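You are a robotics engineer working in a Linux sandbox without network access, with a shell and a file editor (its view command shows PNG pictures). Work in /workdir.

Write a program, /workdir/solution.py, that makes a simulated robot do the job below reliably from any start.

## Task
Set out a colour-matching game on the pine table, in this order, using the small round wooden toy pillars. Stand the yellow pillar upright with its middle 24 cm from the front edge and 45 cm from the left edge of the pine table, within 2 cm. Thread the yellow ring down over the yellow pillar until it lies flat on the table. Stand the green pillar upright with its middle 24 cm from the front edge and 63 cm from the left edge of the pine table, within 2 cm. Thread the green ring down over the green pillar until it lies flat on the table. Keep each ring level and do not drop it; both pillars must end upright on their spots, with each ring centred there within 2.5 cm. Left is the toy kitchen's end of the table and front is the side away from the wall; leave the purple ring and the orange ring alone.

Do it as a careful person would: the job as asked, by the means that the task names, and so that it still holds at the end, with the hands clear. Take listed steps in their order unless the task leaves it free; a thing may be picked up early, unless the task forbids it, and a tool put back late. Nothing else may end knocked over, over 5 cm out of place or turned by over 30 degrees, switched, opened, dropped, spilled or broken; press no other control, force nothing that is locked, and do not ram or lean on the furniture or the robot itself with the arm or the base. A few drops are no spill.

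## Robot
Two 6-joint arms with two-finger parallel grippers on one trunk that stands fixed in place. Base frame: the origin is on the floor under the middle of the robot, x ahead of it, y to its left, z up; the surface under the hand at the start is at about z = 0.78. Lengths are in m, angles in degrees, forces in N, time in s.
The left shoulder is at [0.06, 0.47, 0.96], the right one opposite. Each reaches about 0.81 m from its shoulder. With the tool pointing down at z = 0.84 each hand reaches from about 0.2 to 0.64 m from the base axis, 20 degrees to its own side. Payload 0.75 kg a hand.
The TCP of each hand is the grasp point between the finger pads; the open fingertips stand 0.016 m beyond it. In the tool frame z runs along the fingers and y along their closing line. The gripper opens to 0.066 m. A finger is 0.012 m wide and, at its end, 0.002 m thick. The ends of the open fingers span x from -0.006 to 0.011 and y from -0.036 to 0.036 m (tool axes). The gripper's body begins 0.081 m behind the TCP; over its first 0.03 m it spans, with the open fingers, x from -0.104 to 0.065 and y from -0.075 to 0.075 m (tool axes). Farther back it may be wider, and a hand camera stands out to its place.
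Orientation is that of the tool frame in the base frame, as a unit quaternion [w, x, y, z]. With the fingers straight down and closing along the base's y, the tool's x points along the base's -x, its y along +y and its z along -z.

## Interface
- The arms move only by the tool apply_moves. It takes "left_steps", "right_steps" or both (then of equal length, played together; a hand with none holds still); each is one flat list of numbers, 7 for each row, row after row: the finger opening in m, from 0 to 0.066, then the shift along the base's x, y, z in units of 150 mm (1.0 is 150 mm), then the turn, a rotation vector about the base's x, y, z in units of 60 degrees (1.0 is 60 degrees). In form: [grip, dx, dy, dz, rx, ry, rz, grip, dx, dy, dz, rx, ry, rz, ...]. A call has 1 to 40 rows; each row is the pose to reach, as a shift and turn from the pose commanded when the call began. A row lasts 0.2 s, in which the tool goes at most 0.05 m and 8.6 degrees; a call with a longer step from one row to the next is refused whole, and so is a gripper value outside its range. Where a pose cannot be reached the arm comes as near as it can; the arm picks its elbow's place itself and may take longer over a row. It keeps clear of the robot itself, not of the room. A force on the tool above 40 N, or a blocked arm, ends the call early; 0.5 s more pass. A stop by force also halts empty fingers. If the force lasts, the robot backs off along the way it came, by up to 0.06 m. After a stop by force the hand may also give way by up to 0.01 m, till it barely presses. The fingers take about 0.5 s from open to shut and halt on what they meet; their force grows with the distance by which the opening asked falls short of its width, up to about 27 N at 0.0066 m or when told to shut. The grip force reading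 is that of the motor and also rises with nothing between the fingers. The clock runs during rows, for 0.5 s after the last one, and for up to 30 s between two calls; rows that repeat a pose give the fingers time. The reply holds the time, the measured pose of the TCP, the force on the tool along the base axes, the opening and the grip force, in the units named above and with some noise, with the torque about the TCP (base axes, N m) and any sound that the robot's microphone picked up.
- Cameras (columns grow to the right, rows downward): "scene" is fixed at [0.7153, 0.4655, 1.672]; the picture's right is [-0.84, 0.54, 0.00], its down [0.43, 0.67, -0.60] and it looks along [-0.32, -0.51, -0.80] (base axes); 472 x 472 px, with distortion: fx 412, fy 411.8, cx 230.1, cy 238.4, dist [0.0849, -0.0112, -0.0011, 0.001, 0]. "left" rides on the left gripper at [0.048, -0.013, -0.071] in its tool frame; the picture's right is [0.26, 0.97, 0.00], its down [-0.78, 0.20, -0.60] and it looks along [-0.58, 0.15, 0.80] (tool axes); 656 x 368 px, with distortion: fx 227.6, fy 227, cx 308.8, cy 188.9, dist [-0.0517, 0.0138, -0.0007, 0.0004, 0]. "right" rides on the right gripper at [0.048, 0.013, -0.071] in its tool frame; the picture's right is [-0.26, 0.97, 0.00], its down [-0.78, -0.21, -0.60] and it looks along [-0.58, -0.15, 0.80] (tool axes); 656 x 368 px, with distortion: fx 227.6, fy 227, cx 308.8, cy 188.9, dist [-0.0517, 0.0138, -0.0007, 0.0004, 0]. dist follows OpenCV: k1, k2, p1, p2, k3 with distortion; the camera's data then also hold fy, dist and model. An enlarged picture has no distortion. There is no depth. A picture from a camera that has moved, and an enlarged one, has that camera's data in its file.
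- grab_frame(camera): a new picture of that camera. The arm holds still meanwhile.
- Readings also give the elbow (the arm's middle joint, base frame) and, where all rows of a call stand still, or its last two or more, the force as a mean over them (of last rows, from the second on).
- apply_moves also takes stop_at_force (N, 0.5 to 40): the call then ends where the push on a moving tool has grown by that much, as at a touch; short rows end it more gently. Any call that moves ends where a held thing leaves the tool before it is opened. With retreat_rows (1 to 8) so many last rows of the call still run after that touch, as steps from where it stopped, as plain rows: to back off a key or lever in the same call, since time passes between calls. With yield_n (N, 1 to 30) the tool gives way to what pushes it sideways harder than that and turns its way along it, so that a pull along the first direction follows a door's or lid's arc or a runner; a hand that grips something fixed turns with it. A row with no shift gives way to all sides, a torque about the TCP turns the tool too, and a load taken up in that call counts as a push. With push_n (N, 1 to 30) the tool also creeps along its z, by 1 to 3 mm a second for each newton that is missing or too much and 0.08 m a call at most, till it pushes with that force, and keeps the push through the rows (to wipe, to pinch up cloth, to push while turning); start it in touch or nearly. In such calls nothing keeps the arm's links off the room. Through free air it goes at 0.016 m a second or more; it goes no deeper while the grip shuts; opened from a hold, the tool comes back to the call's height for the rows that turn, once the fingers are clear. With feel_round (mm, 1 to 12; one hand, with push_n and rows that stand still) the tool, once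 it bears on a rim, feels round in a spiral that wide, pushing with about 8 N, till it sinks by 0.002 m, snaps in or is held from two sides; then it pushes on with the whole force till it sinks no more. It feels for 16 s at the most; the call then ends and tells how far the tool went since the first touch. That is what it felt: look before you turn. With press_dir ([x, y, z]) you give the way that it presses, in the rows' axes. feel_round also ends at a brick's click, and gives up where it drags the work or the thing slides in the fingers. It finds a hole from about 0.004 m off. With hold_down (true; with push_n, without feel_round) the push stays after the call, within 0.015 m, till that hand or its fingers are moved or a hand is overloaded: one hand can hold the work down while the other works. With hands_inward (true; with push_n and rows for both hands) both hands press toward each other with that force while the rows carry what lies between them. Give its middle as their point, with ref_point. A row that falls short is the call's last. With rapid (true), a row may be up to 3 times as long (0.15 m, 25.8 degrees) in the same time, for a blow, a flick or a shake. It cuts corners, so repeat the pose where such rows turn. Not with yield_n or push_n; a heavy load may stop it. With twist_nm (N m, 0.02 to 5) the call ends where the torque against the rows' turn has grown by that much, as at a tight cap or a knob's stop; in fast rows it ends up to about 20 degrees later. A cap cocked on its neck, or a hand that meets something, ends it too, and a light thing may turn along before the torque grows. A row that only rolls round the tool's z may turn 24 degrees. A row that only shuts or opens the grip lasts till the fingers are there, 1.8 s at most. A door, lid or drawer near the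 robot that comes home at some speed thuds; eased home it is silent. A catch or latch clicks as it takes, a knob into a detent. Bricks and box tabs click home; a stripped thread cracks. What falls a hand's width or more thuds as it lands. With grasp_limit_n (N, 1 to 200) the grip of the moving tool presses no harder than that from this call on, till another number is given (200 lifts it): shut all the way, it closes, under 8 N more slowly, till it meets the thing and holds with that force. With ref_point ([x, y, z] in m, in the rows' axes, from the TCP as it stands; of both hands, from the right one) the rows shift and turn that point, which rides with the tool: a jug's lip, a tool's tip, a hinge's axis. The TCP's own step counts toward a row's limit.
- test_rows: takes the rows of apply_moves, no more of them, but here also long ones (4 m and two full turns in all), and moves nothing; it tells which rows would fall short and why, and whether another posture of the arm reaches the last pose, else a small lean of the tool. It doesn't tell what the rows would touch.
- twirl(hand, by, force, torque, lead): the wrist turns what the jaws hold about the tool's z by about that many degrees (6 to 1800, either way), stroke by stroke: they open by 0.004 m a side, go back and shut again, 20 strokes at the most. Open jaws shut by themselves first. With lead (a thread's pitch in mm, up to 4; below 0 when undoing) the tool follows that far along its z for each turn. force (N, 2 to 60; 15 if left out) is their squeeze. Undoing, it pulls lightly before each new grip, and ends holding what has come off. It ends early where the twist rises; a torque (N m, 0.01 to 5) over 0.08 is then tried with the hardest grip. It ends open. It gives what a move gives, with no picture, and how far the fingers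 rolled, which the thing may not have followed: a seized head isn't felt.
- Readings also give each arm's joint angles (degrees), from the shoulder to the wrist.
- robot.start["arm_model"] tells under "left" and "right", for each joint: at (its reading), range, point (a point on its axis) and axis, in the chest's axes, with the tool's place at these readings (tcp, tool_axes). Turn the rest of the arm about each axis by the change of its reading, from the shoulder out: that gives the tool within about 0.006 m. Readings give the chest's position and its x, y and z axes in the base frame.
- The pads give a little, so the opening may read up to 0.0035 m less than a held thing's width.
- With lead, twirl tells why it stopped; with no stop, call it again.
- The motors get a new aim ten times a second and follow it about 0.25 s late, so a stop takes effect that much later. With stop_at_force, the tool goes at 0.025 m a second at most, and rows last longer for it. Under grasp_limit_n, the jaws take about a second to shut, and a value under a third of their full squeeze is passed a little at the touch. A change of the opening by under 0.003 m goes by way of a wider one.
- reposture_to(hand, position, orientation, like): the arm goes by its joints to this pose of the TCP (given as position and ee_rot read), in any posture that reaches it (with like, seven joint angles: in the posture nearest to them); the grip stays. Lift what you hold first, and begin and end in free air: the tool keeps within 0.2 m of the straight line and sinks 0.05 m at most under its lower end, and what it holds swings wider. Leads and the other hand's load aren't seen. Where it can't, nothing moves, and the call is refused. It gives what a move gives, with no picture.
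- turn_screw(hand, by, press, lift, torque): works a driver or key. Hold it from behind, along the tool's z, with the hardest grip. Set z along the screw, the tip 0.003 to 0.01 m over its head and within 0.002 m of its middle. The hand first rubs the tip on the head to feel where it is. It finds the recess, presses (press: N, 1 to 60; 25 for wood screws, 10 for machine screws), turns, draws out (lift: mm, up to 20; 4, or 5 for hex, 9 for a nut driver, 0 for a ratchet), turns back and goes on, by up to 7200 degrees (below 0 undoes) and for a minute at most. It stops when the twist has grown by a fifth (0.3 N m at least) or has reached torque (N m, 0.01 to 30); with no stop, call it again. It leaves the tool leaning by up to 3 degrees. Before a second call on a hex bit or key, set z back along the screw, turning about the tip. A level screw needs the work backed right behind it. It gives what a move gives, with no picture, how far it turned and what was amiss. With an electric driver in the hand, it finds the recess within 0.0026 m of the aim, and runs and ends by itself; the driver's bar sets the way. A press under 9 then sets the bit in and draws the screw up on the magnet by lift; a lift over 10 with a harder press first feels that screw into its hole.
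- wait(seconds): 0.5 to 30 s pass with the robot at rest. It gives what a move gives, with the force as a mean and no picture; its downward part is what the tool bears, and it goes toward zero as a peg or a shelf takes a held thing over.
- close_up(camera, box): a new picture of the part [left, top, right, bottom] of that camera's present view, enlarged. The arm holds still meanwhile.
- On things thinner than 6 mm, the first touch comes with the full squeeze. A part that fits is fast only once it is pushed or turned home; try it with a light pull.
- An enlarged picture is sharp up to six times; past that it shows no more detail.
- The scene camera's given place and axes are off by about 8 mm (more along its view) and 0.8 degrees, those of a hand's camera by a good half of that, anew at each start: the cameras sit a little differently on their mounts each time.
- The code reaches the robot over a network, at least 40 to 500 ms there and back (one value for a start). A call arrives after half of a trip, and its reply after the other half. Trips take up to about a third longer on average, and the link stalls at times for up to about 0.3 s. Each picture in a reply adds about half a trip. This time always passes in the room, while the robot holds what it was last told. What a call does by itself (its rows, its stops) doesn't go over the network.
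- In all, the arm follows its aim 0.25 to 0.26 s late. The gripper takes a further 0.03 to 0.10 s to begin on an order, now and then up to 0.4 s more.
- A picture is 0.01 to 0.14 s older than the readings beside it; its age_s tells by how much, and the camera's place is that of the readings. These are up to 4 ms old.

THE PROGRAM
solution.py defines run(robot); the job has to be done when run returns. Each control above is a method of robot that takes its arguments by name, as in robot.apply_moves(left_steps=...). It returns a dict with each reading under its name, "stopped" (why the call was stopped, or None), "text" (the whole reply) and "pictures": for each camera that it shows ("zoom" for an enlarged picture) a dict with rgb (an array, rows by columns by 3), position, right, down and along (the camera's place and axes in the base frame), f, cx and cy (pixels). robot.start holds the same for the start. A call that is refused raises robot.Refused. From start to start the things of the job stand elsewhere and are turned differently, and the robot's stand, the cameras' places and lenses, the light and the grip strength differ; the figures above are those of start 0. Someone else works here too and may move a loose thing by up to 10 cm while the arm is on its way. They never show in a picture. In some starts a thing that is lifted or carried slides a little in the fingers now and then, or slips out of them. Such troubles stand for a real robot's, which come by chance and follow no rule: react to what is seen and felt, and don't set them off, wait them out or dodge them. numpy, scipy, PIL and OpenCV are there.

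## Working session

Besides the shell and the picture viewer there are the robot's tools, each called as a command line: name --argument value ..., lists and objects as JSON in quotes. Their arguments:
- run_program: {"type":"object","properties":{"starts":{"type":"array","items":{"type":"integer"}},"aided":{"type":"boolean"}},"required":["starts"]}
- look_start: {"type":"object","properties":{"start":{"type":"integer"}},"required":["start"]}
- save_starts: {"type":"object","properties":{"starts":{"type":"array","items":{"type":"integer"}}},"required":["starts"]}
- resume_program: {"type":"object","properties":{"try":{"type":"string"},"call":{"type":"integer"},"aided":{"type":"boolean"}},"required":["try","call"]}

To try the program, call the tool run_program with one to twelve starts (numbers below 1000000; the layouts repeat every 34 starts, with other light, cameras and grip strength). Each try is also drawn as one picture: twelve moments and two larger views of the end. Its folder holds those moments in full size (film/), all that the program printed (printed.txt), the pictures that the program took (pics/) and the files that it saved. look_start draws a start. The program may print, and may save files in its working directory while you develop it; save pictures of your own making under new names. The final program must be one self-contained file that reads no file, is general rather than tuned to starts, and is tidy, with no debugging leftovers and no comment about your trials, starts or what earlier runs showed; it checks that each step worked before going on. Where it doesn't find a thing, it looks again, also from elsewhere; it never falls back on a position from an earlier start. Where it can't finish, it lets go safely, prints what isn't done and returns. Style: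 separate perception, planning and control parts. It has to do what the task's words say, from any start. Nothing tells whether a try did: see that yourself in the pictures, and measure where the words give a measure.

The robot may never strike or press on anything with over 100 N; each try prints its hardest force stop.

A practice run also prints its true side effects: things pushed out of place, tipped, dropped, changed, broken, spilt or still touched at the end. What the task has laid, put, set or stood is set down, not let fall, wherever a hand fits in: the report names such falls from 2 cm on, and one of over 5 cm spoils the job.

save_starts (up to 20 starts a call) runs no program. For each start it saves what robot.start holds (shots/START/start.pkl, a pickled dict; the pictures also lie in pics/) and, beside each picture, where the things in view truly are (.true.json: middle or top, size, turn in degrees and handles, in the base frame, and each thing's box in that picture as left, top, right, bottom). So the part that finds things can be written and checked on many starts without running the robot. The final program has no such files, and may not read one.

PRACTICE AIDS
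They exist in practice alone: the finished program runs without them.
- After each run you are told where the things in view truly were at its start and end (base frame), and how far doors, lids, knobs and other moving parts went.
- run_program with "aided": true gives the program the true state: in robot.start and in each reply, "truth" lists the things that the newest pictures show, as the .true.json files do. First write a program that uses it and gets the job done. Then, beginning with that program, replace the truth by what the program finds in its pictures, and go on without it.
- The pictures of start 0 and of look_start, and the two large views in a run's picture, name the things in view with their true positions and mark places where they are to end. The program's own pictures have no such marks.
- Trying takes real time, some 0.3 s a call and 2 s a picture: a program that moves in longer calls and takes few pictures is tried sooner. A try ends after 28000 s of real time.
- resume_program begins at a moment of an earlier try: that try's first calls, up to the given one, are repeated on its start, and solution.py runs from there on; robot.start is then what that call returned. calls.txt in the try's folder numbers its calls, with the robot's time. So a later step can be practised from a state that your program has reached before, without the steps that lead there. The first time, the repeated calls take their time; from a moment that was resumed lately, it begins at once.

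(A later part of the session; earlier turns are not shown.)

```bash
cd /workdir && cp good_044.py solution.py; awk '/TEST BEGINS/{f=1} f' runs/047_start13/trace.txt | grep "==\|SETBACK\|LOAD\|move\|fingers\|see yellow pillar\|MISS" | cut -c1-175 | head -125 | tail -118
```

```text
[46 t82] move l [ 321.8  358.7 1082.7] e [-0.4 -0.5  2.2] r 0.4 w 65.7 F [-9  5 -7] | r [ 318.8 -110.3 1088.6] e [-0.6 -1.2 -0.4] r 0.2 w 66.1 F [-10 -16  -9]
[49 t82]    MISS yellow pillar
[50 t82]    see yellow pillar [353.3 175.3 800. ] ax [ 2.7 57.2] hue 1.00 sh 0.81 sup 110/123/124 sd [1.2 2.9 5.3] d [-0.4  1.8  2.3] err [5. 1. 5.] true tilt 90
[50 t82]    see yellow pillar [355.5 171.9 797.8] ax [ 3.4 57.2] hue 1.00 sh 0.81 sup 104/113/124 sd [1.3 3.  5.4] d [ 1.5 -0.9  2.9] err [ 8. -2.  3.] true tilt 90
[50 t82]    see yellow pillar [352.  166.1 803.2] ax [ 3.8 57. ] hue 1.00 sh 0.82 sup 125/138/149 sd [1.3 4.1 5.4] d [-2.  -6.7  8.3] err [ 4. -8.  8.] true tilt 90
[50 t82] == move_aside yellow pillar
[50 t82] == stand_up yellow pillar
[50 t82] == take yellow pillar
[51 t97] move l [ 300.   399.4 1000. ] e [-0.5  0.1  0.6] r 0.2 w 65.7 F [10 -4  4] | r [349.   97.7 870. ] e [ 1.6 -0.7  0.4] r 0.5 w 54.0 F [-10 -12   4]
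[52 t97]    see yellow pillar [351.3 168.1 797.8] ax [ 4.2 57.1] hue 1.00 sh 0.84 sup 133/141/147 sd [0.5 2.5 1.7] d [-2.  -4.5  2.9] err [ 3. -6.  3.] true tilt 90
[53 t100] move r [351.2 143.2 824.8] e [ 0.6 -0.2  1.1] r 0.3 w 54.0 F [-11 -18   4]
[54 t100]    see yellow pillar [351.8 171.2 796. ] ax [ 3.5 57.2] hue 1.00 sh 0.79 sup 141/144/145 sd [0.3 1.5 0.9] d [-1.4 -1.9  1.1] err [ 4. -3.  1.] true tilt 90
[55 t102] move r [353.4 173.1 794.9] e [ 1.   0.6 -0.1] r 0.5 w 54.0 F [-12 -22   5]
[56 t102]    see yellow pillar [352.  171.7 795.6] ax [ 3.8 57.2] hue 0.92 sh 0.86 sup 134/139/139 sd [0.3 1.1 0.5] d [-1.4 -1.4  0.7] err [ 4. -2.  1.] true tilt 90
[57 t105] fingers right 0.0289 5.4
[58 t106] fingers right 0.0285 20.1
[59 t108] move r [354.5 174.9 806.1] e [-0.8 -0.6 -3.5] r 0.3 w 28.5 F [  6  13 -10]
[60 t108]    see yellow pillar [352.9 171.5 803.6] ax [ -4.1 -57.1] hue 0.80 sh 0.78 sup 108/112/120 sd [0.4 1.2 0.5] d [ 0.8 -0.3  0.3] err [ 5. -3.  1.] true tilt 90
[60 t108] LOAD yellow pillar [352.9 171.5 803.6] ax [ -4.1 -57.1] sw 0.4
[62 t119] move r [ 254. -116.  884.] e [-0.7  0.5  0.3] r 0.2 w 28.5 F [ -2 -16   0]
[63 t119]    see yellow pillar [ 251.6 -114.8  885.4] ax [ 0.1 -0.4] hue 0.67 sh 0.72 sup 108/114/120 sd [0.5 0.3 1. ] d [ 0.4 -0.6 -0.7] err [-4.  2. -6.] true tilt 0
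[63 t119] LOAD yellow pillar [ 251.6 -114.8  885.4] ax [ 0.1 -0.4] sw 0.3
[63 t119] == lower
[64 t122] move r [ 254.5 -116.2  867.8] e [-0.7  0.1 -0.5] r 0.4 w 28.5 F [1 2 6]
[65 t122]    see yellow pillar [ 252.3 -115.5  868.7] ax [ 0.3 -0. ] hue 0.66 sh 0.62 sup 101/111/121 sd [0.5 0.3 1.1] d [-0.   0.1  0. ] err [-5.  1. -6.] true tilt 0
[65 t122] LOAD yellow pillar [ 252.3 -115.5  868.7] ax [ 0.3 -0. ] sw 0.4
[66 t124] move r [ 254.5 -116.3  851. ] e [-0.2 -0.5  0.1] r 0.5 w 28.5 F [0 3 5]
[67 t124]    see yellow pillar [ 253.  -116.4  852.7] ax [0.5 0.6] hue 0.67 sh 0.65 sup 105/112/120 sd [0.5 0.3 1.1] d [ 0.  -0.2 -0.1] err [-4.  2. -6.] true tilt 1
[67 t124] LOAD yellow pillar [ 253.  -116.4  852.7] ax [0.5 0.6] sw 0.1
[68 t127] move r [ 254.5 -116.1  835.1] e [-0.2 -0.8 -0.5] r 0.4 w 28.5 F [0 1 6]
[69 t127]    see yellow pillar [ 253.2 -116.4  836.1] ax [ 0.  -0.3] hue 0.71 sh 0.75 sup 108/114/121 sd [0.5 0.3 1.1] d [-0.   0.3  0.1] err [-5.  2. -6.] true tilt 0
[69 t127] LOAD yellow pillar [ 253.2 -116.4  836.1] ax [ 0.  -0.3] sw 0.6
[70 t129] move r [ 254.5 -116.4  818.4] e [0.3 1.5 8.3] r 1.0 w 28.5 F [0 0 5]
[71 t129]    see yellow pillar [ 253.6 -113.9  828.5] ax [-0.4 -1.2] hue 0.63 sh 0.73 sup 108/110/121 sd [0.5 0.3 1.1] d [0.1 0.2 0.1] err [-4.  2. -5.] true tilt 0
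[71 t129] LOAD yellow pillar [ 253.6 -113.9  828.5] ax [-0.4 -1.2] sw 1.1
[72 t131] move r [ 254.4 -116.6  813.2] e [-0.3  1.1 12. ] r 1.0 w 28.5 F [-2 -9  4]
[73 t131]    see yellow pillar [ 252.7 -114.7  826.7] ax [-0. -1.] hue 0.63 sh 0.71 sup 111/112/122 sd [0.4 0.4 1.1] d [-0.  0.  0.] err [-4.  2. -6.] true tilt 0
[73 t131] LOAD yellow pillar [ 252.7 -114.7  826.7] ax [-0. -1.] sw 1.0
[74 t134] move r [ 254.4 -116.6  813.2] e [-0.4  0.7 12.1] r 0.9 w 28.5 F [-1 -1  4]
[75 t134]    see yellow pillar [ 252.5 -115.2  826.9] ax [ 0.  -0.8] hue 0.63 sh 0.72 sup 109/112/122 sd [0.4 0.3 1.1] d [0. 0. 0.] err [-4.  2. -6.] true tilt 0
[75 t134] LOAD yellow pillar [ 252.5 -115.2  826.9] ax [ 0.  -0.8] sw 1.0
[75 t134] SETBACK the yellow pillar does not come down
[75 t134] == let_go
[76 t135] == lower
[77 t137] move r [ 254.  -116.   813.2] e [-0.4 -0.3 12.1] r 0.8 w 28.5 F [ -3 -13   4]
[78 t137]    see yellow pillar [ 252.6 -115.3  827.1] ax [ 0.1 -0.7] hue 0.63 sh 0.72 sup 107/109/122 sd [0.4 0.4 1.1] d [-0. -0. -0.] err [-4.  2. -6.] true tilt 0
[78 t137] LOAD yellow pillar [ 252.6 -115.3  827.1] ax [ 0.1 -0.7] sw 1.0
[79 t140] move r [ 254.  -116.   813.2] e [-0.4 -0.7 13.4] r 0.7 w 28.5 F [-2 -9  4]
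[80 t140]    see yellow pillar [ 252.4 -115.5  828.3] ax [-0.1 -0.5] hue 0.63 sh 0.70 sup 109/111/122 sd [0.4 0.4 1.1] d [ 0.  0. -0.] err [-5.  3. -6.] true tilt 0
[80 t140] LOAD yellow pillar [ 252.4 -115.5  828.3] ax [-0.1 -0.5] sw 1.0
[80 t140] SETBACK the yellow pillar does not come down
[81 t143] move r [ 252.8 -116.1  882.2] e [ 0.9  1.8 13.4] r 1.0 w 28.5 F [ -1   0 -10]
[82 t145] move r [ 222.4 -140.5  882.2] e [-1.3 -1.1 11.1] r 0.3 w 28.5 F [ 3 17 -4]
[82 t145] == lower
[83 t148] move r [ 222.4 -140.6  877.3] e [-1.1 -1.  10.6] r 0.7 w 28.5 F [ -2 -10   3]
[84 t148]    see yellow pillar [ 219.9 -140.5  889.3] ax [ 0.4 -0.5] hue 0.60 sh 0.76 sup 109/115/121 sd [0.5 0.3 1. ] d [-0.1 -0.1 -0.1] err [-5.  2. -6.] true tilt 0
[84 t148] LOAD yellow pillar [ 219.9 -140.5  889.3] ax [ 0.4 -0.5] sw 0.8
[85 t151] move r [ 222.5 -140.5  871.6] e [-1.  -1.1  6.9] r 0.5 w 28.5 F [-2  2  5]
[86 t151]    see yellow pillar [ 220.  -140.8  879.9] ax [ 0.3 -0.2] hue 0.55 sh 0.74 sup 112/116/121 sd [0.5 0.3 1.1] d [-0. -0. -0.] err [-5.  2. -6.] true tilt 0
[86 t151] LOAD yellow pillar [ 220.  -140.8  879.9] ax [ 0.3 -0.2] sw 0.8
[87 t153] move r [ 222.5 -140.5  862.2] e [-1.1 -2.2  6.9] r 0.2 w 28.5 F [-1  3  4]
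[88 t153]    see yellow pillar [ 220.  -141.7  870.2] ax [ 0.3 -0.2] hue 0.64 sh 0.73 sup 108/112/121 sd [0.5 0.3 1.1] d [ 0.  0. -0.] err [-5.  2. -6.] true tilt 1
[88 t153] LOAD yellow pillar [ 220.  -141.7  870.2] ax [ 0.3 -0.2] sw 0.8
[89 t156] move r [ 222.5 -140.5  852.5] e [-0.3  0.6  7.6] r 0.6 w 28.5 F [ -1 -10   4]
[90 t156]    see yellow pillar [ 220.9 -139.3  861.6] ax [ 0.2 -0.4] hue 0.64 sh 0.70 sup 106/109/121 sd [0.4 0.3 0.9] d [-0.   0.   0.1] err [-5.  3. -5.] true tilt 0
[90 t156] LOAD yellow pillar [ 220.9 -139.3  861.6] ax [ 0.2 -0.4] sw 0.7
[91 t159] move r [ 222.5 -140.5  843.8] e [-0.6 -1.8  7.1] r 0.4 w 28.5 F [0 2 5]
[92 t159]    see yellow pillar [ 220.4 -141.5  852.5] ax [ 0.1 -0.3] hue 0.62 sh 0.71 sup 105/109/121 sd [0.5 0.3 1.1] d [ 0.   0.  -0.1] err [-5.  3. -5.] true tilt 0
[92 t159] LOAD yellow pillar [ 220.4 -141.5  852.5] ax [ 0.1 -0.3] sw 0.8
[93 t162] move r [ 222.5 -140.5  834.9] e [-0.7 -0.8  7.4] r 0.2 w 28.5 F [ -1 -13   4]
[94 t162]    see yellow pillar [ 220.6 -140.4  843.9] ax [ 0.  -0.2] hue 0.61 sh 0.69 sup 102/107/121 sd [0.5 0.3 1. ] d [-0.   0.   0.1] err [-5.  3. -6.] true tilt 1
[94 t162] LOAD yellow pillar [ 220.6 -140.4  843.9] ax [ 0.  -0.2] sw 0.8
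[95 t165] move r [ 222.5 -140.5  826.2] e [-0.4 -0.7  8.2] r 0.6 w 28.5 F [-1  2  5]
[96 t165]    see yellow pillar [ 220.5 -140.1  835.9] ax [ 0.3 -0.4] hue 0.59 sh 0.65 sup 105/110/121 sd [0.5 0.3 1. ] d [-0. -0.  0.] err [-6.  3. -6.] true tilt 0
[96 t165] LOAD yellow pillar [ 220.5 -140.1  835.9] ax [ 0.3 -0.4] sw 0.7
[97 t168] move r [ 222.5 -140.5  818.1] e [-0.6 -0.8  8.1] r 0.4 w 28.5 F [-2 -8  4]
[98 t168]    see yellow pillar [ 220.5 -140.5  827.9] ax [ 0.  -0.6] hue 0.63 sh 0.74 sup 110/114/121 sd [0.5 0.4 1.1] d [0.1 0.1 0. ] err [-6.  3. -6.] true tilt 0
[98 t168] LOAD yellow pillar [ 220.5 -140.5  827.9] ax [ 0.  -0.6] sw 1.1
[99 t170] move r [ 222.4 -140.6  813.2] e [-0.8 -0.7 13. ] r 0.7 w 28.5 F [ -2 -10   4]
[100 t170]    see yellow pillar [ 220.2 -140.7  827.8] ax [ 0.1 -0.4] hue 0.63 sh 0.62 sup 99/114/120 sd [0.5 0.3 1.1] d [ 0.  -0.1 -0.1] err [-5.  2. -5.] true tilt 0
[100 t170] LOAD yellow pillar [ 220.2 -140.7  827.8] ax [ 0.1 -0.4] sw 0.9
[100 t170] SETBACK the yellow pillar does not come down
[101 t173] move r [ 220.6 -141.2  882.3] e [-2.1 -0.5 11.1] r 0.6 w 28.5 F [  1   0 -10]
[102 t175] move r [222.4 -84.5 882.2] e [-1.6  1.7 10.1] r 0.7 w 28.5 F [ -1 -18   0]
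[102 t175] == lower
[103 t178] move r [222.4 -84.5 876.3] e [-1.8 -0.9  7.3] r 0.3 w 28.5 F [ 0 -1  4]
[104 t178]    see yellow pillar [219.1 -84.7 885.2] ax [0.6 0.2] hue 0.59 sh 0.67 sup 106/115/121 sd [0.4 0.3 1. ] d [-0.1 -0.  -0.1] err [-4.  2. -6.] true tilt 1
[104 t178] LOAD yellow pillar [219.1 -84.7 885.2] ax [0.6 0.2] sw 0.9
[105 t180] move r [222.5 -84.5 867.5] e [-1.7 -1.2  5.2] r 0.4 w 28.5 F [-1  2  6]
[106 t180]    see yellow pillar [219.2 -84.9 874.3] ax [0.4 0.4] hue 0.63 sh 0.68 sup 103/110/121 sd [0.5 0.3 1.1] d [ 0.  0. -0.] err [-4.  2. -6.] true tilt 1
[106 t180] LOAD yellow pillar [219.2 -84.9 874.3] ax [0.4 0.4] sw 0.9
[107 t183] move r [222.5 -84.5 856.7] e [-0.8 -2.   3.2] r 0.5 w 28.5 F [-1  2  6]
[108 t183]    see yellow pillar [220.3 -85.7 861.2] ax [0.2 0.5] hue 0.59 sh 0.73 sup 109/114/121 sd [0.5 0.3 1.1] d [ 0. -0.  0.] err [-4.  2. -6.] true tilt 1
[108 t183] LOAD yellow pillar [220.3 -85.7 861.2] ax [0.2 0.5] sw 0.8
[109 t186] move r [222.5 -84.5 843.6] e [-0.1 -1.6  1.8] r 0.1 w 28.5 F [1 3 6]
[110 t186]    see yellow pillar [220.9 -85.3 846.9] ax [0.1 0.2] hue 0.59 sh 0.72 sup 104/111/121 sd [0.5 0.3 1.1] d [0. 0. 0.] err [-4.  3. -6.] true tilt 1
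[110 t186] LOAD yellow pillar [220.9 -85.3 846.9] ax [0.1 0.2] sw 0.9
[111 t189] move r [222.4 -84.5 829.3] e [-0.1 -0.8  1.8] r 0.3 w 28.5 F [-1 -1  5]
[112 t189]    see yellow pillar [221.2 -84.6 832.5] ax [0.2 0.1] hue 0.71 sh 0.68 sup 106/113/121 sd [0.5 0.3 1.1] d [-0.  0.  0.] err [-4.  2. -6.] true tilt 1
[112 t189] LOAD yellow pillar [221.2 -84.6 832.5] ax [0.2 0.1] sw 0.9
[113 t191] move r [222.5 -84.5 814.8] e [-0.3 -2.7 14.7] r 0.4 w 28.5 F [-1  3  6]
[114 t191]    see yellow pillar [220.6 -87.  830.9] ax [0.3 1.3] hue 0.69 sh 0.62 sup 103/118/120 sd [0.5 0.3 1.1] d [ 0.1 -0.4 -0.1] err [-4.  2. -6.] true tilt 1
[114 t191] LOAD yellow pillar [220.6 -87.  830.9] ax [0.3 1.3] sw 0.1
[115 t193] move r [222.4 -84.  813.5] e [ 0.  -1.9 12.7] r 0.7 w 28.5 F [0 4 4]
[116 t193]    see yellow pillar [222.5 -86.5 827. ] ax [-2.4  2.9] hue 0.70 sh 0.63 sup 102/112/118 sd [0.5 0.4 1.2] d [ 1.4 -1.1 -0.5] err [-2.  1. -7.] true tilt 1
[116 t193] LOAD yellow pillar [222.5 -86.5 827. ] ax [-2.4  2.9] sw 3.6
[116 t193] SETBACK the yellow pillar does not come down
[117 t196] move r [221.5 -85.5 883. ] e [ 0.1  3.2 22. ] r 0.5 w 28.5 F [ 0  1 -9]
[118 t199] move r [253. -67. 883.] e [ 0.5 -1.4  8.8] r 1.2 w 28.5 F [ -4 -18   2]
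[118 t199] == lower
[119 t201] move r [252.9 -67.  875.9] e [-0.3  4.7 16. ] r 0.8 w 28.5 F [ 3 24 -3]
[120 t201]    see yellow pillar [253.2 -63.1 892.7] ax [0.2 0.6] hue 0.71 sh 0.67 sup 105/111/118 sd [0.5 0.3 1.2] d [ 0.2 -0.2 -0.2] err [-2.  1. -6.] true tilt 4
[120 t201] LOAD yellow pillar [253.2 -63.1 892.7] ax [0.2 0.6] sw 4.1
[121 t204] move r [252.7 -66.7 876. ] e [-0.8  3.  11. ] r 0.7 w 28.5 F [ 3 24 -3]
[122 t204]    see yellow pillar [250.8 -63.6 888.2] ax [ 3.7 -1.8] hue 0.69 sh 0.68 sup 107/116/120 sd [0.4 0.3 1.1] d [-1.4  1.   0.6] err [-3.  1. -6.] true tilt 5
[122 t204] LOAD yellow pillar [250.8 -63.6 888.2] ax [ 3.7 -1.8] sw 0.6
[122 t204] SETBACK the yellow pillar does not come down
[122 t204] == release
```

```bash
cd /workdir; ls; cmp solution.py good_044.py; wc -l good_044.py src/*; cat build.sh
```

```text
__pycache__
a1.pkl
a1.py
a2.py
a3.py
a4.py
a5.py
b1.py
b2.py
b3.py
bias.py
build.sh
c1.py
c2.py
c3.py
dbg.py
devlib.py
dips.py
e1.py
e2.py
e3.py
e4.py
ed.py
f1.py
f31.py
final.py
fitstat.py
good_044.py
k1.py
k2.py
k3.pkl
k3.py
k4.py
k5.py
k6.py
k7.py
k8.py
kin.py
l1.py
l2.py
lab.py
main.py
montage.py
mz.py
off.py
ov.py
pics
plot.py
q1.py
q10.py
q11.py
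q12.py
q13.py
q14.py
q15.py
q16.py
q17.py
q18.py
q19.py
q2.py
q20.py
q21.py
q22.py
q23.py
q24.pkl
q24.py
q25.py
q26.py
q27.py
q28.py
q29.py
q3.py
q4.py
q5.py
q6.py
q7.py
q8.py
q9.py
rp.py
runs
shots
show.sh
solution.py
src
src_v1
src_v2
src_v3
src_v4
src_v5
src_v6
src_v7
src_v8
start0
survey.pkl
sv.py
t1.py
t2.py
t3.py
t4.py
t5.py
t6.py
t7.py
topple.py
tr.sh
view
vis.py
x.py
  1820 good_044.py
    83 src/p0_head.py
   419 src/p1_perception.py
   194 src/p2_estimation.py
   267 src/p3_planning.py
   346 src/p4_control.py
   557 src/p5_job.py
  3686 total
# builds the final one-file program
python3 - <<'PY'
parts='p0_head p1_perception p2_estimation p3_planning p4_control p5_job'.split()
s='\n\n\n'.join(open(f'/workdir/src/{p}.py').read().strip('\n') for p in parts)+'\n'
s=''.join(l for l in s.splitlines(True) if 'DBG' not in l)
open('/workdir/final.py','w').write(s)
compile(s,'final','exec'); print(len(s.splitlines()),'lines; longest',max(map(len,s.splitlines())))
PY
```

```bash
cd /workdir; cat src/p0_head.py src/p3_planning.py
```

```text
"""Colour-matching game: stand two pillars on their spots and thread a ring over each.

The file has five parts: perception (pictures to poses), estimation (a Kalman filter over the
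arms' unread joint errors, the table's corner and the toys), planning (grips and routes),
control (moves that allow for the joints' friction) and the job itself.
Lengths are in metres and angles in degrees. A hand's pose is that of the point between its
fingertips, with the tool's axes.
"""
from collections import Counter, namedtuple
from contextlib import contextmanager, suppress
from itertools import islice

import cv2
import numpy as np
from scipy.spatial.transform import Rotation

UP = np.array([0.0, 0.0, 1.0])
TABLE_Z = 0.78
FROM_FRONT = 0.24
FROM_LEFT = {"yellow": 0.45, "green": 0.63}
TIP = np.array([0.0, 0.0, 0.016])  # the fingertips' middle, seen from the TCP
OPEN = 0.066
BORE = 0.016  # radius of a ring's hole
THREADED = 0.0045  # how far a pillar must be in the hole to guide the ring

Pose = namedtuple("Pose", "p R")
Place = namedtuple("Place", "centre axis")


class Setback(Exception):
    """A step did not work; the hands let go and the step is tried afresh."""


class NoGrip(Setback):
    """No hand can take a toy from where it is to where it is wanted."""


class Stopped(Setback):
    """The robot has ended a move early."""


def norm(v):
    return np.linalg.norm(v, axis=-1)


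def unit(v):
    return v / np.maximum(norm(v), 1e-12)[..., None]


def flat(v):
    return v * [1.0, 1.0, 0.0]


def turn(rotvec):
    return Rotation.from_rotvec(rotvec).as_matrix()


def rotvec_of(R):
    return Rotation.from_matrix(R).as_rotvec()


def angle(a, b):
    return np.degrees(np.arctan2(norm(np.cross(a, b)), a @ b))


def aligning(a, b):
    """The least rotation that takes direction a to direction b."""
    return turn(unit(np.cross(a, b)) * np.radians(angle(a, b)))


def heading(degrees):
    return np.array([np.cos(np.radians(degrees)), np.sin(np.radians(degrees)), 0.0])


def bearing(v):
    return np.degrees(np.arctan2(v[1], v[0]))


def nearest_rotation(columns):
    u, _, vt = np.linalg.svd(np.array(columns, float).T)
    return u @ vt


# ---------------------------------------------------------------------------------------------
# Planning
# ---------------------------------------------------------------------------------------------

# A way to hold a toy: the hand's pose about the toy's middle, the opening to come in with, the least
# and the most opening that a good hold can have, and the way to go toward the toy before shutting.
Grip = namedtuple("Grip", "pose opening widths nudge", defaults=[0.0])
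# Upright cylinders to keep clear of: middles on the table, radii, and heights of their tops.
Obstacles = namedtuple("Obstacles", "middles radii tops")
Option = namedtuple("Option", "cost side pose grip")

TRAVEL_HEIGHT = 0.09
LOW_LIFT, HIGH_LIFT = 0.012, 0.074  # of a toy above the table, and above the pillars
YAWS = np.arange(0, 360, 15)


def leaning(lean, back=heading(0)):
    """Tool axes with a level closing line, leaning toward the camera's side, which faces back."""
    sin, cos = np.sin(np.radians(lean)), np.cos(np.radians(lean))
    x, z = cos * back - sin * UP, -sin * back - cos * UP
    return np.array([x, np.cross(z, x), z]).T


def waist_grip(pillar, lean, rise=0.0):
    """Round the middle of a pillar, or so much above it."""
    width = 2 * pillar.radius
    return Grip(Pose(UP * rise, leaning(lean)), width + 0.024, (width - 0.008, width + 0.003))


def chord_grip(ring, lean):
    """Across a ring's outside, short of its middle, so that the hole stays free."""
    clear, touching = np.sqrt(np.array([ring.radius + 0.004, 0.965 * ring.radius]) ** 2 - (OPEN / 2) ** 2)
    height = 0.006 if ring.radius < 0.04 else 0.009
    tips = np.array([clear + Fingers.TIP_HALF, 0, height - ring.half])
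    return Grip(Pose(tips, leaning(lean)), OPEN, (0.054, 0.067), clear - touching)


def wall_grip(ring, lean):
    """Across a ring's wall, with one finger in the hole."""
    wall = ring.radius - BORE
    middle = np.array([0, BORE + wall / 2, 0.0])
    return Grip(Pose(middle, leaning(lean)), wall + 0.016, (wall - 0.007, wall + 0.006))


def plain_grips(toy):
    """The ways for one hand to move a toy about, the best first."""
    if toy.is_ring:
        return [wall_grip(toy, lean) for lean in (5, 15)]
    return [waist_grip(toy, lean) for lean in (15, 25, 5, 35)] + [waist_grip(toy, 10, 0.01)]


def miss(pose, goal):
    """How far a hand is from its goal; height counts for less."""
    return norm((pose.p - goal.p) * [1, 1, 0.6])


def shifted(pose, shift):
    return Pose(pose.p + shift, pose.R)


def backed_off(pose, height=TRAVEL_HEIGHT):
    """The pose drawn back along the fingers until their tips are at this height."""
    return shifted(pose, pose.R[:, 2] * min(0, (TABLE_Z + height - pose.p[2]) / pose.R[2, 2]))


def between(a, b, share):
    return Pose(a.p + (b.p - a.p) * share, turn(rotvec_of(b.R @ a.R.T) * share) @ a.R)


def clearance(points, obstacles):
    """The least distance from any of the points to any of the obstacles."""
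    beside = norm(points[:, None, :2] - obstacles.middles[:, :2]) - obstacles.radii
    return np.maximum(beside, points[:, 2:] - obstacles.tops).min(initial=1.0)


def headroom(pose, opening):
    """How far a hand can sink before it meets the table."""
    return (pose.p + Fingers(opening).hull() @ pose.R.T)[:, 2].min() - TABLE_Z


def footprint(toy, centre):
    """Points round the underside of a toy."""
    return centre - UP * toy.half + toy.radius * np.array([heading(a) for a in range(0, 360, 15)])


class Planner:
    """Chooses grips, carrying heights and free spots from what the world holds."""

    def __init__(self, world):
        self.world = world
        x, y = np.meshgrid(np.arange(0.15, 0.66, 0.008), np.arange(-0.5, 0.66, 0.008))
        self.cells = np.c_[x.ravel(), y.ravel(), np.full(x.size, TABLE_Z)]
        self.bare, self.covered = np.zeros((2, x.size), bool)
        self.shunned = []  # poses in which a hand has met with a setback

    def map_clutter(self, view, is_clear):
        """Note where a view shows bare pine, and where it shows something other than the toys."""
        pixels = view.project(self.cells)
        colours = view.colours(pixels)
        seen = view.shows(pixels) & is_clear(self.cells) & ~is_robot(colours)
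        for toy in self.world.axis:
            place = self.world.place(toy)
            near = seen & (norm(self.cells - place.centre) < 0.14)
            seen[near] = ~toy.hides(place, self.cells[near], view.pose.p, 0.025)
        self.bare |= seen & (woodiness(colours) > 0.36)
        self.covered |= seen

    def on_table(self, points, margin):
        corner, outward = self.world.table()
        return np.all([(points - corner) @ out < -margin for out in outward.values()], 0)

    def clutter(self, near, span):
        cells = self.cells[self.covered & ~self.bare & self.on_table(self.cells, 0.03)
                           & (norm(self.cells - near) < span)]
        return Obstacles(cells, np.full(len(cells), 0.005), np.full(len(cells), TABLE_Z + 0.04))

    def toys(self, excepted):
        rows = []
        for toy in self.world.axis.keys() - {excepted}:
            centre, axis = self.world.place(toy)
            radius = toy.radius if axis[2] > 0.7 else np.hypot(toy.radius, toy.half)
            rows.append([*centre, radius, 2 * centre[2] - TABLE_Z])
        rows = np.reshape(rows, (-1, 5))
        return Obstacles(rows[:, :3], rows[:, 3], rows[:, 4])

    def strain(self, side, pose):
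        """How awkward a pose is for an arm: 0 when easy, infinite when too near a limit.

        A stretched arm is awkward too, since its friction reads as a large force on the tool.
        """
        chain = self.world.chains[side]
        wrist = pose.p - 0.216 * pose.R[:, 2] - chain.shoulder
        if norm(wrist) > 0.6:
            return np.inf
        swing = (bearing(pose.R[:, 0]) - bearing(-wrist) + 180) % 360 - 180
        sense = chain.axes[0, 2]
        q = chain.solve(shifted(pose, -pose.R @ TIP),
                        np.array([sense * bearing(wrist), 20, 70, 0, 90, -sense * swing]))
        if q is None:
            return np.inf
        spare = min((q - chain.limits[:, 0]).min(), (chain.limits[:, 1] - q).min(),
                    q[4] - 18, 100 - abs(q[3]), 150 - abs(q[5]))
        stretch = max(0, norm(wrist) - 0.5) / 0.06
        return np.inf if spare < 3 else max(0, 1 - spare / 25) ** 2 + stretch ** 4

    def best_yaw(self, side, grip, centre, toy, yaws=YAWS, lift=LOW_LIFT):
        """The best way, if any, to turn a grip about the upright through the centre, and to lift it so far."""
        toys, clutter = self.toys(toy), self.clutter(centre, 0.2)
        hand, ranked = Fingers(grip.opening).hull(), []
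        to_shoulder = flat(self.world.chains[side].shoulder - centre)
        for yaw in yaws:
            R = turn(UP * np.radians(yaw))
            pose = Pose(centre + R @ grip.pose.p, R @ grip.pose.R)
            points = pose.p + hand @ pose.R.T
            room = clearance(points, toys)
            if room > 0.005 and points[:, 2].min() > TABLE_Z + 0.001:
                cost = (angle(flat(pose.R[:, 0]), to_shoulder) / 70) ** 2 + 4 * max(0, 1 - room / 0.025) ** 2
                cost += sum(max(0, 1 - norm(rotvec_of(pose.R @ other.R.T)) / 0.5)
                            for other in self.shunned if norm(pose.p - other.p) < 0.12)
                ranked.append((cost + 4.5 * (clearance(points, clutter) < 0.008), pose))
        best = None
        for cost, pose in sorted(ranked, key=lambda entry: entry[0]):
            if best and cost >= best.cost:
                break
            cost += 2 * max(self.strain(side, other)
                            for other in (pose, backed_off(pose), shifted(pose, UP * lift)))
            if cost < (best.cost if best else np.inf):
                best = Option(cost, side, pose, grip)
        return best

    def pick(self, toy, grips, target, lift=LOW_LIFT):
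        """The best way, if any, for one hand to take a toy that it can also set down at the target."""
        options = []
        for side in self.world.chains:
            for rank, grip in enumerate(grips):
                take = self.best_yaw(side, grip, self.world.place(toy).centre, toy)
                leave = take and self.best_yaw(side, grip, target + UP * toy.half, toy, lift=lift)
                if leave:
                    options.append(take._replace(cost=take.cost + leave.cost + 0.4 * rank))
        return sorted(options, key=lambda option: option.cost)[:1]

    def upending(self, pillar, side, grip, pose):
        """How a hand that holds a fallen pillar in this pose can best stand it up on a free spot.

        Returns the cost, and the hand's poses at that spot before and after its quarter turn.
        """
        swing = turn(np.array([0, np.pi / 2, 0]) * np.sign(grip.pose.R[0, 2]))
        stood = grip._replace(pose=Pose(grip.pose.p, swing @ grip.pose.R))
        shoulder, yaws = self.world.chains[side].shoulder, bearing(pose.R[:, 0]) + np.arange(-90, 91, 15)
        near = flat(shoulder) + 0.36 * unit(flat(pose.p - shoulder)) + UP * TABLE_Z
        routes = []
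        for spot in islice(self.free_spots(pillar, near), 12):
            leave = self.best_yaw(side, stood, spot + UP * pillar.half, pillar, yaws, HIGH_LIFT)
            if leave:
                lying = Pose(leave.pose.p, leave.pose.R @ stood.pose.R.T @ grip.pose.R)
                routes.append((leave.cost + 2 * self.strain(side, lying), [lying, leave.pose]))
        return min(routes, key=lambda route: route[0], default=(np.inf, []))

    def pick_fallen(self, pillar):
        """The best way, if any, for one hand to take a fallen pillar that it can then stand up."""
        (centre, axis), options = self.world.place(pillar), []
        for side in self.world.chains:
            for grip in (waist_grip(pillar, lean) for lean in (45, -35)):
                take = self.best_yaw(side, grip, centre, pillar, bearing(axis) + np.array([0, 180]))
                cost = take.cost + self.upending(pillar, side, grip, take.pose)[0] if take else np.inf
                if cost < np.inf:
                    options.append(take._replace(cost=cost))
        return sorted(options, key=lambda option: option.cost)[:1]

    def carrying_height(self, toy, start, end, hands):
        """The least lift at which a toy and its hands pass everything on their way.

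        The toy's middle goes from start to end; hands holds each one's opening, first and last pose.
        """
        toys, clutter = self.toys(toy), self.clutter((start + end) / 2, 0.35)
        shares = np.linspace(0, 1, 14)
        load = np.concatenate([footprint(toy, start + (end - start) * share) for share in shares])
        poses = [(opening, between(first, last, share)) for opening, first, last in hands for share in shares]
        points = np.concatenate([load] + [pose.p + Fingers(opening).hull() @ pose.R.T for opening, pose in poses])
        for lift in (LOW_LIFT, 0.036, 0.046):
            if clearance(points + UP * lift, toys) > 0.008 and clearance(load + UP * lift, clutter) > 0.003:
                return lift
        return HIGH_LIFT

    def free_spots(self, toy, near, avoid=()):
        """Spots with room for the toy, the nearest first, away from the given (point, distance)s."""
        spots = self.cells[self.on_table(self.cells, toy.radius + 0.015) & (norm(self.cells - near) < 0.3)]
        for point, distance in avoid:
            spots = spots[norm(flat(spots - point)) > distance]
        toys, clutter = self.toys(toy), self.clutter(near, 0.4)
        spots = spots[np.argsort(norm(spots - near))]
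        while len(spots):
            spot, spots = spots[0], spots[1:]
            if min(clearance(spot[None], toys) - 0.008, clearance(spot[None], clutter)) > toy.radius + 0.012:
                yield spot
                spots = spots[norm(spots - spot) > 0.035]

    @staticmethod
    def mismatch(left, right):
        """How badly two hands' poses go together: they should face each other, and lean well apart."""
        spread = angle(left.R[:, 2], right.R[:, 2])
        if spread < 66:  # the grippers' bodies would meet
            return np.inf
        return (angle(flat(left.R[:, 0]), -flat(right.R[:, 0])) / 20) ** 2 + ((spread - 74) / 10) ** 2

    def two_handed(self, ring, pillar, start):
        """The best pair, if any, of facing chord grips to take a ring from the start down over a pillar.

        Both options carry the cost of the pair.
        """
        end = flat(self.world.place(pillar).centre) + UP * start[2]
        choices = []
        for side in self.world.chains:
            options = []
            for yaw in np.arange(-45, 46, 7.5) + 90 * np.sign(self.world.chains[side].shoulder[1]):
                for grip in (chord_grip(ring, lean) for lean in (30, 34, 38, 42)):
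                    take = self.best_yaw(side, grip, start, ring, [yaw])
                    leave = take and self.best_yaw(side, grip, end, ring, [yaw], HIGH_LIFT)
                    if leave:
                        options.append(take._replace(cost=take.cost + leave.cost))
            choices.append(options)
        pairs = [(a.cost + b.cost + self.mismatch(a.pose, b.pose), a, b) for a in choices[0] for b in choices[1]]
        cost, *options = min(pairs, key=lambda pair: pair[0], default=[np.inf])
        DBG['cost'] = cost
        return [option._replace(cost=cost) for option in options if cost < 12]
```

```bash
cd /workdir; cat src/p4_control.py
```

```text
# ---------------------------------------------------------------------------------------------
# Control
# ---------------------------------------------------------------------------------------------

class Arm:
    """One arm with its hand and camera.

    Friction lets each joint trail its aim by a dead band. Moves aim that much beyond the goal,
    and the middle and the width of each band are learned from where the joints come to rest.
    """

    STIFFNESS = np.array([250.0, 150.0, 400.0, 50.0, 80.0, 50.0])  # N m per radian
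    BAND_BY_LEVER = np.array([0.0, 1.06, 0.0, 0.0, 0.0, 0.0])
    SAG_BY_LEVER = np.array([0.0, 1.79, 1.5, 0.0, 0.0, 0.0])
    LEARNING = np.array([0.2, 0.45, 0.45, 0.2, 0.3, 0.1])

    def __init__(self, robot, side, world):
        self.robot, self.side, self.world = robot, side, world
        self.chain = world.chains[side]
        self.band = np.array([0.11, 0.33, 0.4, 0.05, 0.12, 0.08])
        self.sag = np.array([0.0, -0.06, -0.32, 0.0, 0.0, 0.0])
        self.opening = OPEN
        self.press = np.zeros(3)  # the force that the fingertips are to exert
        self.q = np.array(robot.start[f"{side}_joint angles"], float)[Chain.JOINTS]
        self.read(robot.start)
        self.command = self.chain.tcp(self.q)
        picture = robot.start["pictures"][side]
        eye = pose_of(picture)
        self.given_mount = Pose((eye.p - self.command.p) @ self.command.R, self.command.R.T @ eye.R)
        self.mount, self.calibrated = self.given_mount, False
        self.lens = View(picture, self.mount)

    def note(self, tcp, rough):
        """Take in a reading of the TCP, which is finer than that of the joints."""
        fine = self.chain.solve(tcp, rough)
        before, self.q = self.q, rough if fine is None else fine
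        self.world.arm_moved(self.side, np.abs(self.q - before).max())

    def read(self, reply):
        R = Rotation.from_quat(np.roll(reply[f"{self.side}_ee_rot"], -1)).as_matrix()
        self.note(Pose(np.array(reply[f"{self.side}_position"]), R),
                  np.array(reply[f"{self.side}_joint angles"], float)[Chain.JOINTS])
        self.width = reply[f"{self.side}_width"]

    def halted(self):
        """After a stop the robot commands the pose that the joints have sagged from."""
        lead, band = self.aim(self.q, 0) - self.q, self.aim(self.q, 1) - self.aim(self.q, 0)
        self.command = self.chain.tcp(self.q + lead - np.clip(lead, -band, band))
        self.anchor()

    def anchor(self):
        """Command a pose outright, so that the pose that rows start from is known."""
        aim = self.aim(self.q, 0)
        command = self.chain.tcp(aim)
        orientation = np.roll(Rotation.from_matrix(command.R).as_quat(), 1)
        with suppress(self.robot.Refused):
            self.read(self.robot.reposture_to(hand=self.side, position=command.p.tolist(),
                                              orientation=orientation.tolist(),
                                              like=np.insert(aim, 2, 0).tolist()))
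            self.command = command

    @property
    def pose(self):
        tcp = self.world.tcp(self.side, self.q)
        return shifted(tcp, tcp.R @ TIP)

    def camera(self, x=None):
        tcp = self.world.tcp(self.side, self.q, x)
        return Pose(tcp.p + tcp.R @ self.mount.p, tcp.R @ self.mount.R)

    def looks_at(self, point):
        """Whether a point is in the camera's view, and near enough to be measured."""
        self.lens.pose = self.camera()
        return self.lens.shows(self.lens.project(point)) and norm(point - self.lens.pose.p) < 0.55

    def box_round(self, points, margin):
        """The part of the camera's view that holds the points and a margin, or None."""
        self.lens.pose = self.camera()
        pixels, size = self.lens.project(points), np.array(self.lens.rgb.shape[1::-1])
        pad = margin / self.lens.pixel_size(points.mean(0))
        low, high = np.maximum(pixels.min(0) - pad, 0), np.minimum(pixels.max(0) + pad, size)
        if (high - low).min() < 20:
            return None
        spare = np.maximum(size[1] / 2 - (high - low), 0) / 2
        return [int(v) for v in np.r_[np.maximum(low - spare, 0), np.minimum(high + spare, size)]]

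    def view(self, box=None):
        """A new picture, enlarged if a box is given. It also tells where the arm has crept to."""
        if box:
            picture = self.robot.close_up(camera=self.side, box=box)["pictures"]["zoom"]
        else:
            picture = self.robot.grab_frame(camera=self.side)["pictures"][self.side]
        eye = pose_of(picture)
        R = eye.R @ self.given_mount.R.T
        self.note(Pose(eye.p - R @ self.given_mount.p, R), self.q)
        return View(picture, self.camera())

    def is_clear(self, points):
        """Which points the camera sees past the front of the fingertips."""
        rays = (points - self.camera().p) @ self.pose.R
        return self.mount.p[0] + rays[..., 0] / np.maximum(rays[..., 2], 1e-6) * (
            TIP[2] - self.mount.p[2]) > 0.008

    def calibrate(self):
        """Find where the camera sits on the hand, from a picture of the fingertips."""
        corners = Fingers(self.width).edges()[0][[0, 11, 36, 47]]
        view = self.view(self.box_round(self.pose.p + corners @ self.pose.R.T, 0.024))
        view.pose = self.given_mount
        mount = fit_camera_mount(view, self.width)
        self.mount, self.calibrated = mount or self.given_mount, mount is not None

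    def aim(self, q, directions):
        """The aims that bring joints which move in these directions to rest at q."""
        levers = self.chain.levers(q)
        return (q + directions * (self.band + self.BAND_BY_LEVER * np.abs(levers))
                - self.sag - self.SAG_BY_LEVER * levers
                + np.degrees(self.chain.torques(q, self.press) / self.STIFFNESS))

    def joints_for(self, pose, near):
        errors = self.world.joint_errors(self.side)
        q = self.chain.solve(shifted(pose, -pose.R @ TIP), near + errors)
        if q is None:
            raise Setback(f"the {self.side} arm cannot reach")
        return q - errors

    def aims(self, path):
        """The joint aims that take the hand through the poses, and each joint's last direction.

        The first aims only take up the dead bands, so that all joints then start together.
        """
        q, stations, directions = self.q, [self.q], [np.zeros(6)]
        for pose in path:
            q = self.joints_for(pose, q)
            moves = np.abs(q - stations[-1]) > 0.04
            directions.append(np.where(moves, np.sign(q - stations[-1]), directions[-1]))
            stations.append(np.where(moves, q, stations[-1]))
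        for i in reversed(range(len(path))):
            directions[i] = np.where(directions[i], directions[i], directions[i + 1])
        aims = [self.aim(*step) for step in zip(stations, directions)]
        return aims[:1] + aims + aims[-1:] * 2, directions[-1]

    def rows(self, aims):
        """The rows that send the joints to these aims, and the pose that they leave commanded."""
        poses = [self.chain.tcp(aim) for aim in aims]
        rows = [np.r_[self.opening, (pose.p - self.command.p) / 0.15,
                      np.degrees(rotvec_of(pose.R @ self.command.R.T)) / 60] for pose in poses]
        return [float(v) for v in np.ravel(rows)], poses[-1]

    def learn(self, before, goal, directions):
        error = self.q - self.joints_for(goal, self.q)
        told = (directions != 0) & (((self.q - before) * directions > 0.08) | (error * directions < 0))
        error = np.clip(error, -1, 1) * told * self.LEARNING
        self.sag += 0.67 * error
        self.band = np.maximum(0.03, self.band - 0.33 * error * directions)


class Load:
    """A toy in one hand or between two, and how it sits there."""

    def __init__(self, toy, grips, place):
        self.toy, self.grips, self.arms = toy, grips, list(grips)
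        self.note(place)
        self.first_spacing, self.first_frame, self.first_hold = self.spacing(), self.frame(), self.hold
        self.first_width, self.attitudes = self.arms[0].width, {arm: arm.pose.R for arm in self.arms}
        self.drift = {arm: np.zeros(3) for arm in self.arms}  # how far from its goal a hand ends a descent

    def spacing(self):
        return norm(self.arms[0].pose.p - self.arms[-1].pose.p)

    def is_held(self):
        return (self.spacing() > self.first_spacing - 0.012
                and all(arm.width > grip.widths[0] / 2 for arm, grip in self.grips.items()))

    def frame(self):
        """The pose of the hand, or of the middle between the two hands."""
        if len(self.arms) == 1:
            return self.arms[0].pose
        a, b = (arm.pose for arm in self.arms)
        across, closing = unit(a.p - b.p), unit(a.R[:, 1] - b.R[:, 1])
        return Pose((a.p + b.p) / 2, nearest_rotation([across, closing, np.cross(across, closing)]))

    def note(self, place):
        frame = self.frame()
        self.hold = Place((place.centre - frame.p) @ frame.R, place.axis @ frame.R)

    @property
    def place(self):
        frame = self.frame()
        return Place(frame.p + frame.R @ self.hold.centre, frame.R @ self.hold.axis)

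    def swung(self, degrees):
        """The toy's place if it has turned so far about the fingers' closing line."""
        frame, (centre, axis) = self.frame(), self.place
        R = turn(frame.R[:, 1] * np.radians(degrees))
        return Place(frame.p + R @ (centre - frame.p), R @ axis)

    @property
    def lift(self):
        """How far the toy is above where it would rest."""
        centre, axis = self.place
        return centre[2] - self.toy.resting_height(axis) - TABLE_Z

    @property
    def has_crept(self):
        """Whether the toy has slid or swung too far in the fingers since it was taken."""
        (centre, axis), first = self.hold, self.first_hold
        return (abs(centre @ axis - first.centre @ first.axis) > 0.009 or angle(axis, first.axis) > 16
                or self.arms[0].width < self.first_width - 0.0025)

    @property
    def headroom(self):
        return min(headroom(arm.pose, arm.width) for arm in self.arms)

    def poses_for(self, centre, upright=True):
        """The hands' poses that put the toy's middle here."""
        now = self.place
        R = aligning(now.axis, UP) if upright else np.eye(3)
        attitudes = {arm: R @ arm.pose.R for arm in self.arms}
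        if len(self.arms) == 2:  # a ring pivots on the fingertips, so the hands keep their lean and only roll
            frame = R @ self.frame().R
            roll = turn(frame[:, 0] * (rotvec_of(frame @ self.first_frame.R.T) @ frame[:, 0]))
            attitudes = {arm: roll @ self.attitudes[arm] for arm in self.arms}
        return {arm: Pose(centre + R @ (arm.pose.p - now.centre), attitudes[arm]) for arm in self.arms}


class Rig:
    """Plays moves on one arm or on both together."""

    def __init__(self, robot, world):
        self.robot = robot
        self.arms = {side: Arm(robot, side, world) for side in world.chains}
        self.load = None

    def read(self, reply):
        for arm in self.arms.values():
            arm.read(reply)

    def play(self, aims):
        rows = {arm: arm.rows(aims[arm]) for arm in aims}
        try:
            reply = self.robot.apply_moves(**{f"{arm.side}_steps": rows[arm][0] for arm in rows})
        except self.robot.Refused as refusal:
            raise Setback(f"a move was refused ({refusal})") from refusal
        self.read(reply)
        for arm in aims:
            arm.command = rows[arm][1]
        if reply["stopped"]:
            for arm in self.arms.values():
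                arm.halted()
            raise Stopped(f"a move was cut short ({reply['stopped']})")

    def move(self, routes, step=0.03, learn=True):
        """Take each arm through its list of poses; the lists are equally long.

        Only moves through free air are fit to learn from.
        """
        paths = {arm: [arm.pose] for arm in routes}
        for goals in zip(*routes.values()):
            legs = [(path[-1], goal) for path, goal in zip(paths.values(), goals)]
            count = max(int(max(norm(b.p - a.p) / step, norm(rotvec_of(b.R @ a.R.T)) / 0.09)) + 1
                        for a, b in legs)
            for path, (a, b) in zip(paths.values(), legs):
                path += [between(a, b, (i + 1) / count) for i in range(count)]
        aims, directions, before = {}, {}, {arm: arm.q for arm in routes}
        for arm, path in paths.items():
            aims[arm], directions[arm] = arm.aims(path[1:])
        for first in range(0, len(aims[arm]), 40):
            self.play({arm: aims[arm][first:first + 40] for arm in aims})
        # How far pressing hands get toward each other is up to the thing between them.
        closer = np.mean([(arm.pose.p - path[-1].p) @ unit(arm.press) for arm, path in paths.items()])
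        for arm, path in paths.items() if learn else ():
            arm.learn(before[arm], shifted(path[-1], closer * unit(arm.press)), directions[arm])

    def settle(self, goals, tolerance):
        """Move to the poses and correct until the hands are within the tolerance."""
        for _ in range(3):
            self.move({arm: [goal] for arm, goal in goals.items()}, 0.015)
            goals = {arm: goal for arm, goal in goals.items() if miss(arm.pose, goal) > tolerance}
            if not goals:
                break

    def travel(self, goals):
        """Move empty hands to the poses, above everything on the table."""
        self.move({arm: [backed_off(arm.pose), backed_off(goal), goal] for arm, goal in goals.items()}, 0.035)

    @contextmanager
    def easing(self):
        """Between two hands, the squeeze and the joints' friction can add up to a force stop.

        The hands then squeeze less, and the caller goes on from where they are.
        """
        try:
            yield
        except Stopped:
            force = norm(self.load.arms[0].press)
            if force < 5:
                raise
            self.squeeze(force - 2)

    def move_load(self, routes, step, learn=True):
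        with self.easing():
            self.move(routes, step, learn)

    def shift_load(self, spot, lift, step=0.01, upright=True, learn=True):
        """Bring the held toy over a spot, so far above where it would rest, or as low as the hands get."""
        height = self.load.toy.resting_height(UP if upright else self.load.place.axis)
        goals = self.load.poses_for(flat(spot) + UP * (TABLE_Z + height + lift), upright)
        rise = max(0, -min(headroom(goal, arm.width) for arm, goal in goals.items()))
        self.move_load({arm: [shifted(goal, UP * rise)] for arm, goal in goals.items()}, step, learn)

    def descend(self, spot, lift):
        """Bring the held toy from above to hover over a spot, and learn how far such a move drifts."""
        load = self.load
        goals = load.poses_for(flat(spot) + UP * (TABLE_Z + load.toy.half + lift))
        self.move_load({arm: [shifted(goal, UP * rise - load.drift[arm]) for rise in (0.009, 0.009, 0)]
                        for arm, goal in goals.items()}, 0.003, learn=False)
        errors = np.clip([arm.pose.p - goal.p for arm, goal in goals.items()], -0.003, 0.003)
        for arm, error in zip(goals, errors):
            load.drift[arm] += 0.65 * flat(errors.mean(0)) + 0.35 * error * UP

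    def sink(self, shift):
        """Go on from a descent by a small shift. No joint turns round, so this is the arms' truest move."""
        shares = np.minimum(np.arange(1, 8) / 5, 1)
        aims = {arm: [arm.chain.solve(shifted(arm.command, shift * share), arm.q) for share in shares]
                for arm in self.load.arms}
        if any(aim is None for arm in aims for aim in aims[arm]):
            raise Setback("the hands cannot go lower")
        with self.easing():
            self.play(aims)

    def squeeze(self, force):
        """Let both hands press toward each other with this force from now on."""
        left, right = self.arms.values()
        left.press = force * unit(flat(right.pose.p - left.pose.p))
        right.press = -left.press
        self.move({arm: [arm.pose] for arm in (left, right)}, learn=False)

    def fingers(self, arm, opening, **options):
        """Open or shut a hand while its arm holds still."""
        arm.opening = opening
        self.read(self.robot.apply_moves(**{f"{arm.side}_steps": [opening] + [0.0] * 6}, **options))

    def pause(self):
        self.read(self.robot.wait(seconds=0.5))
```

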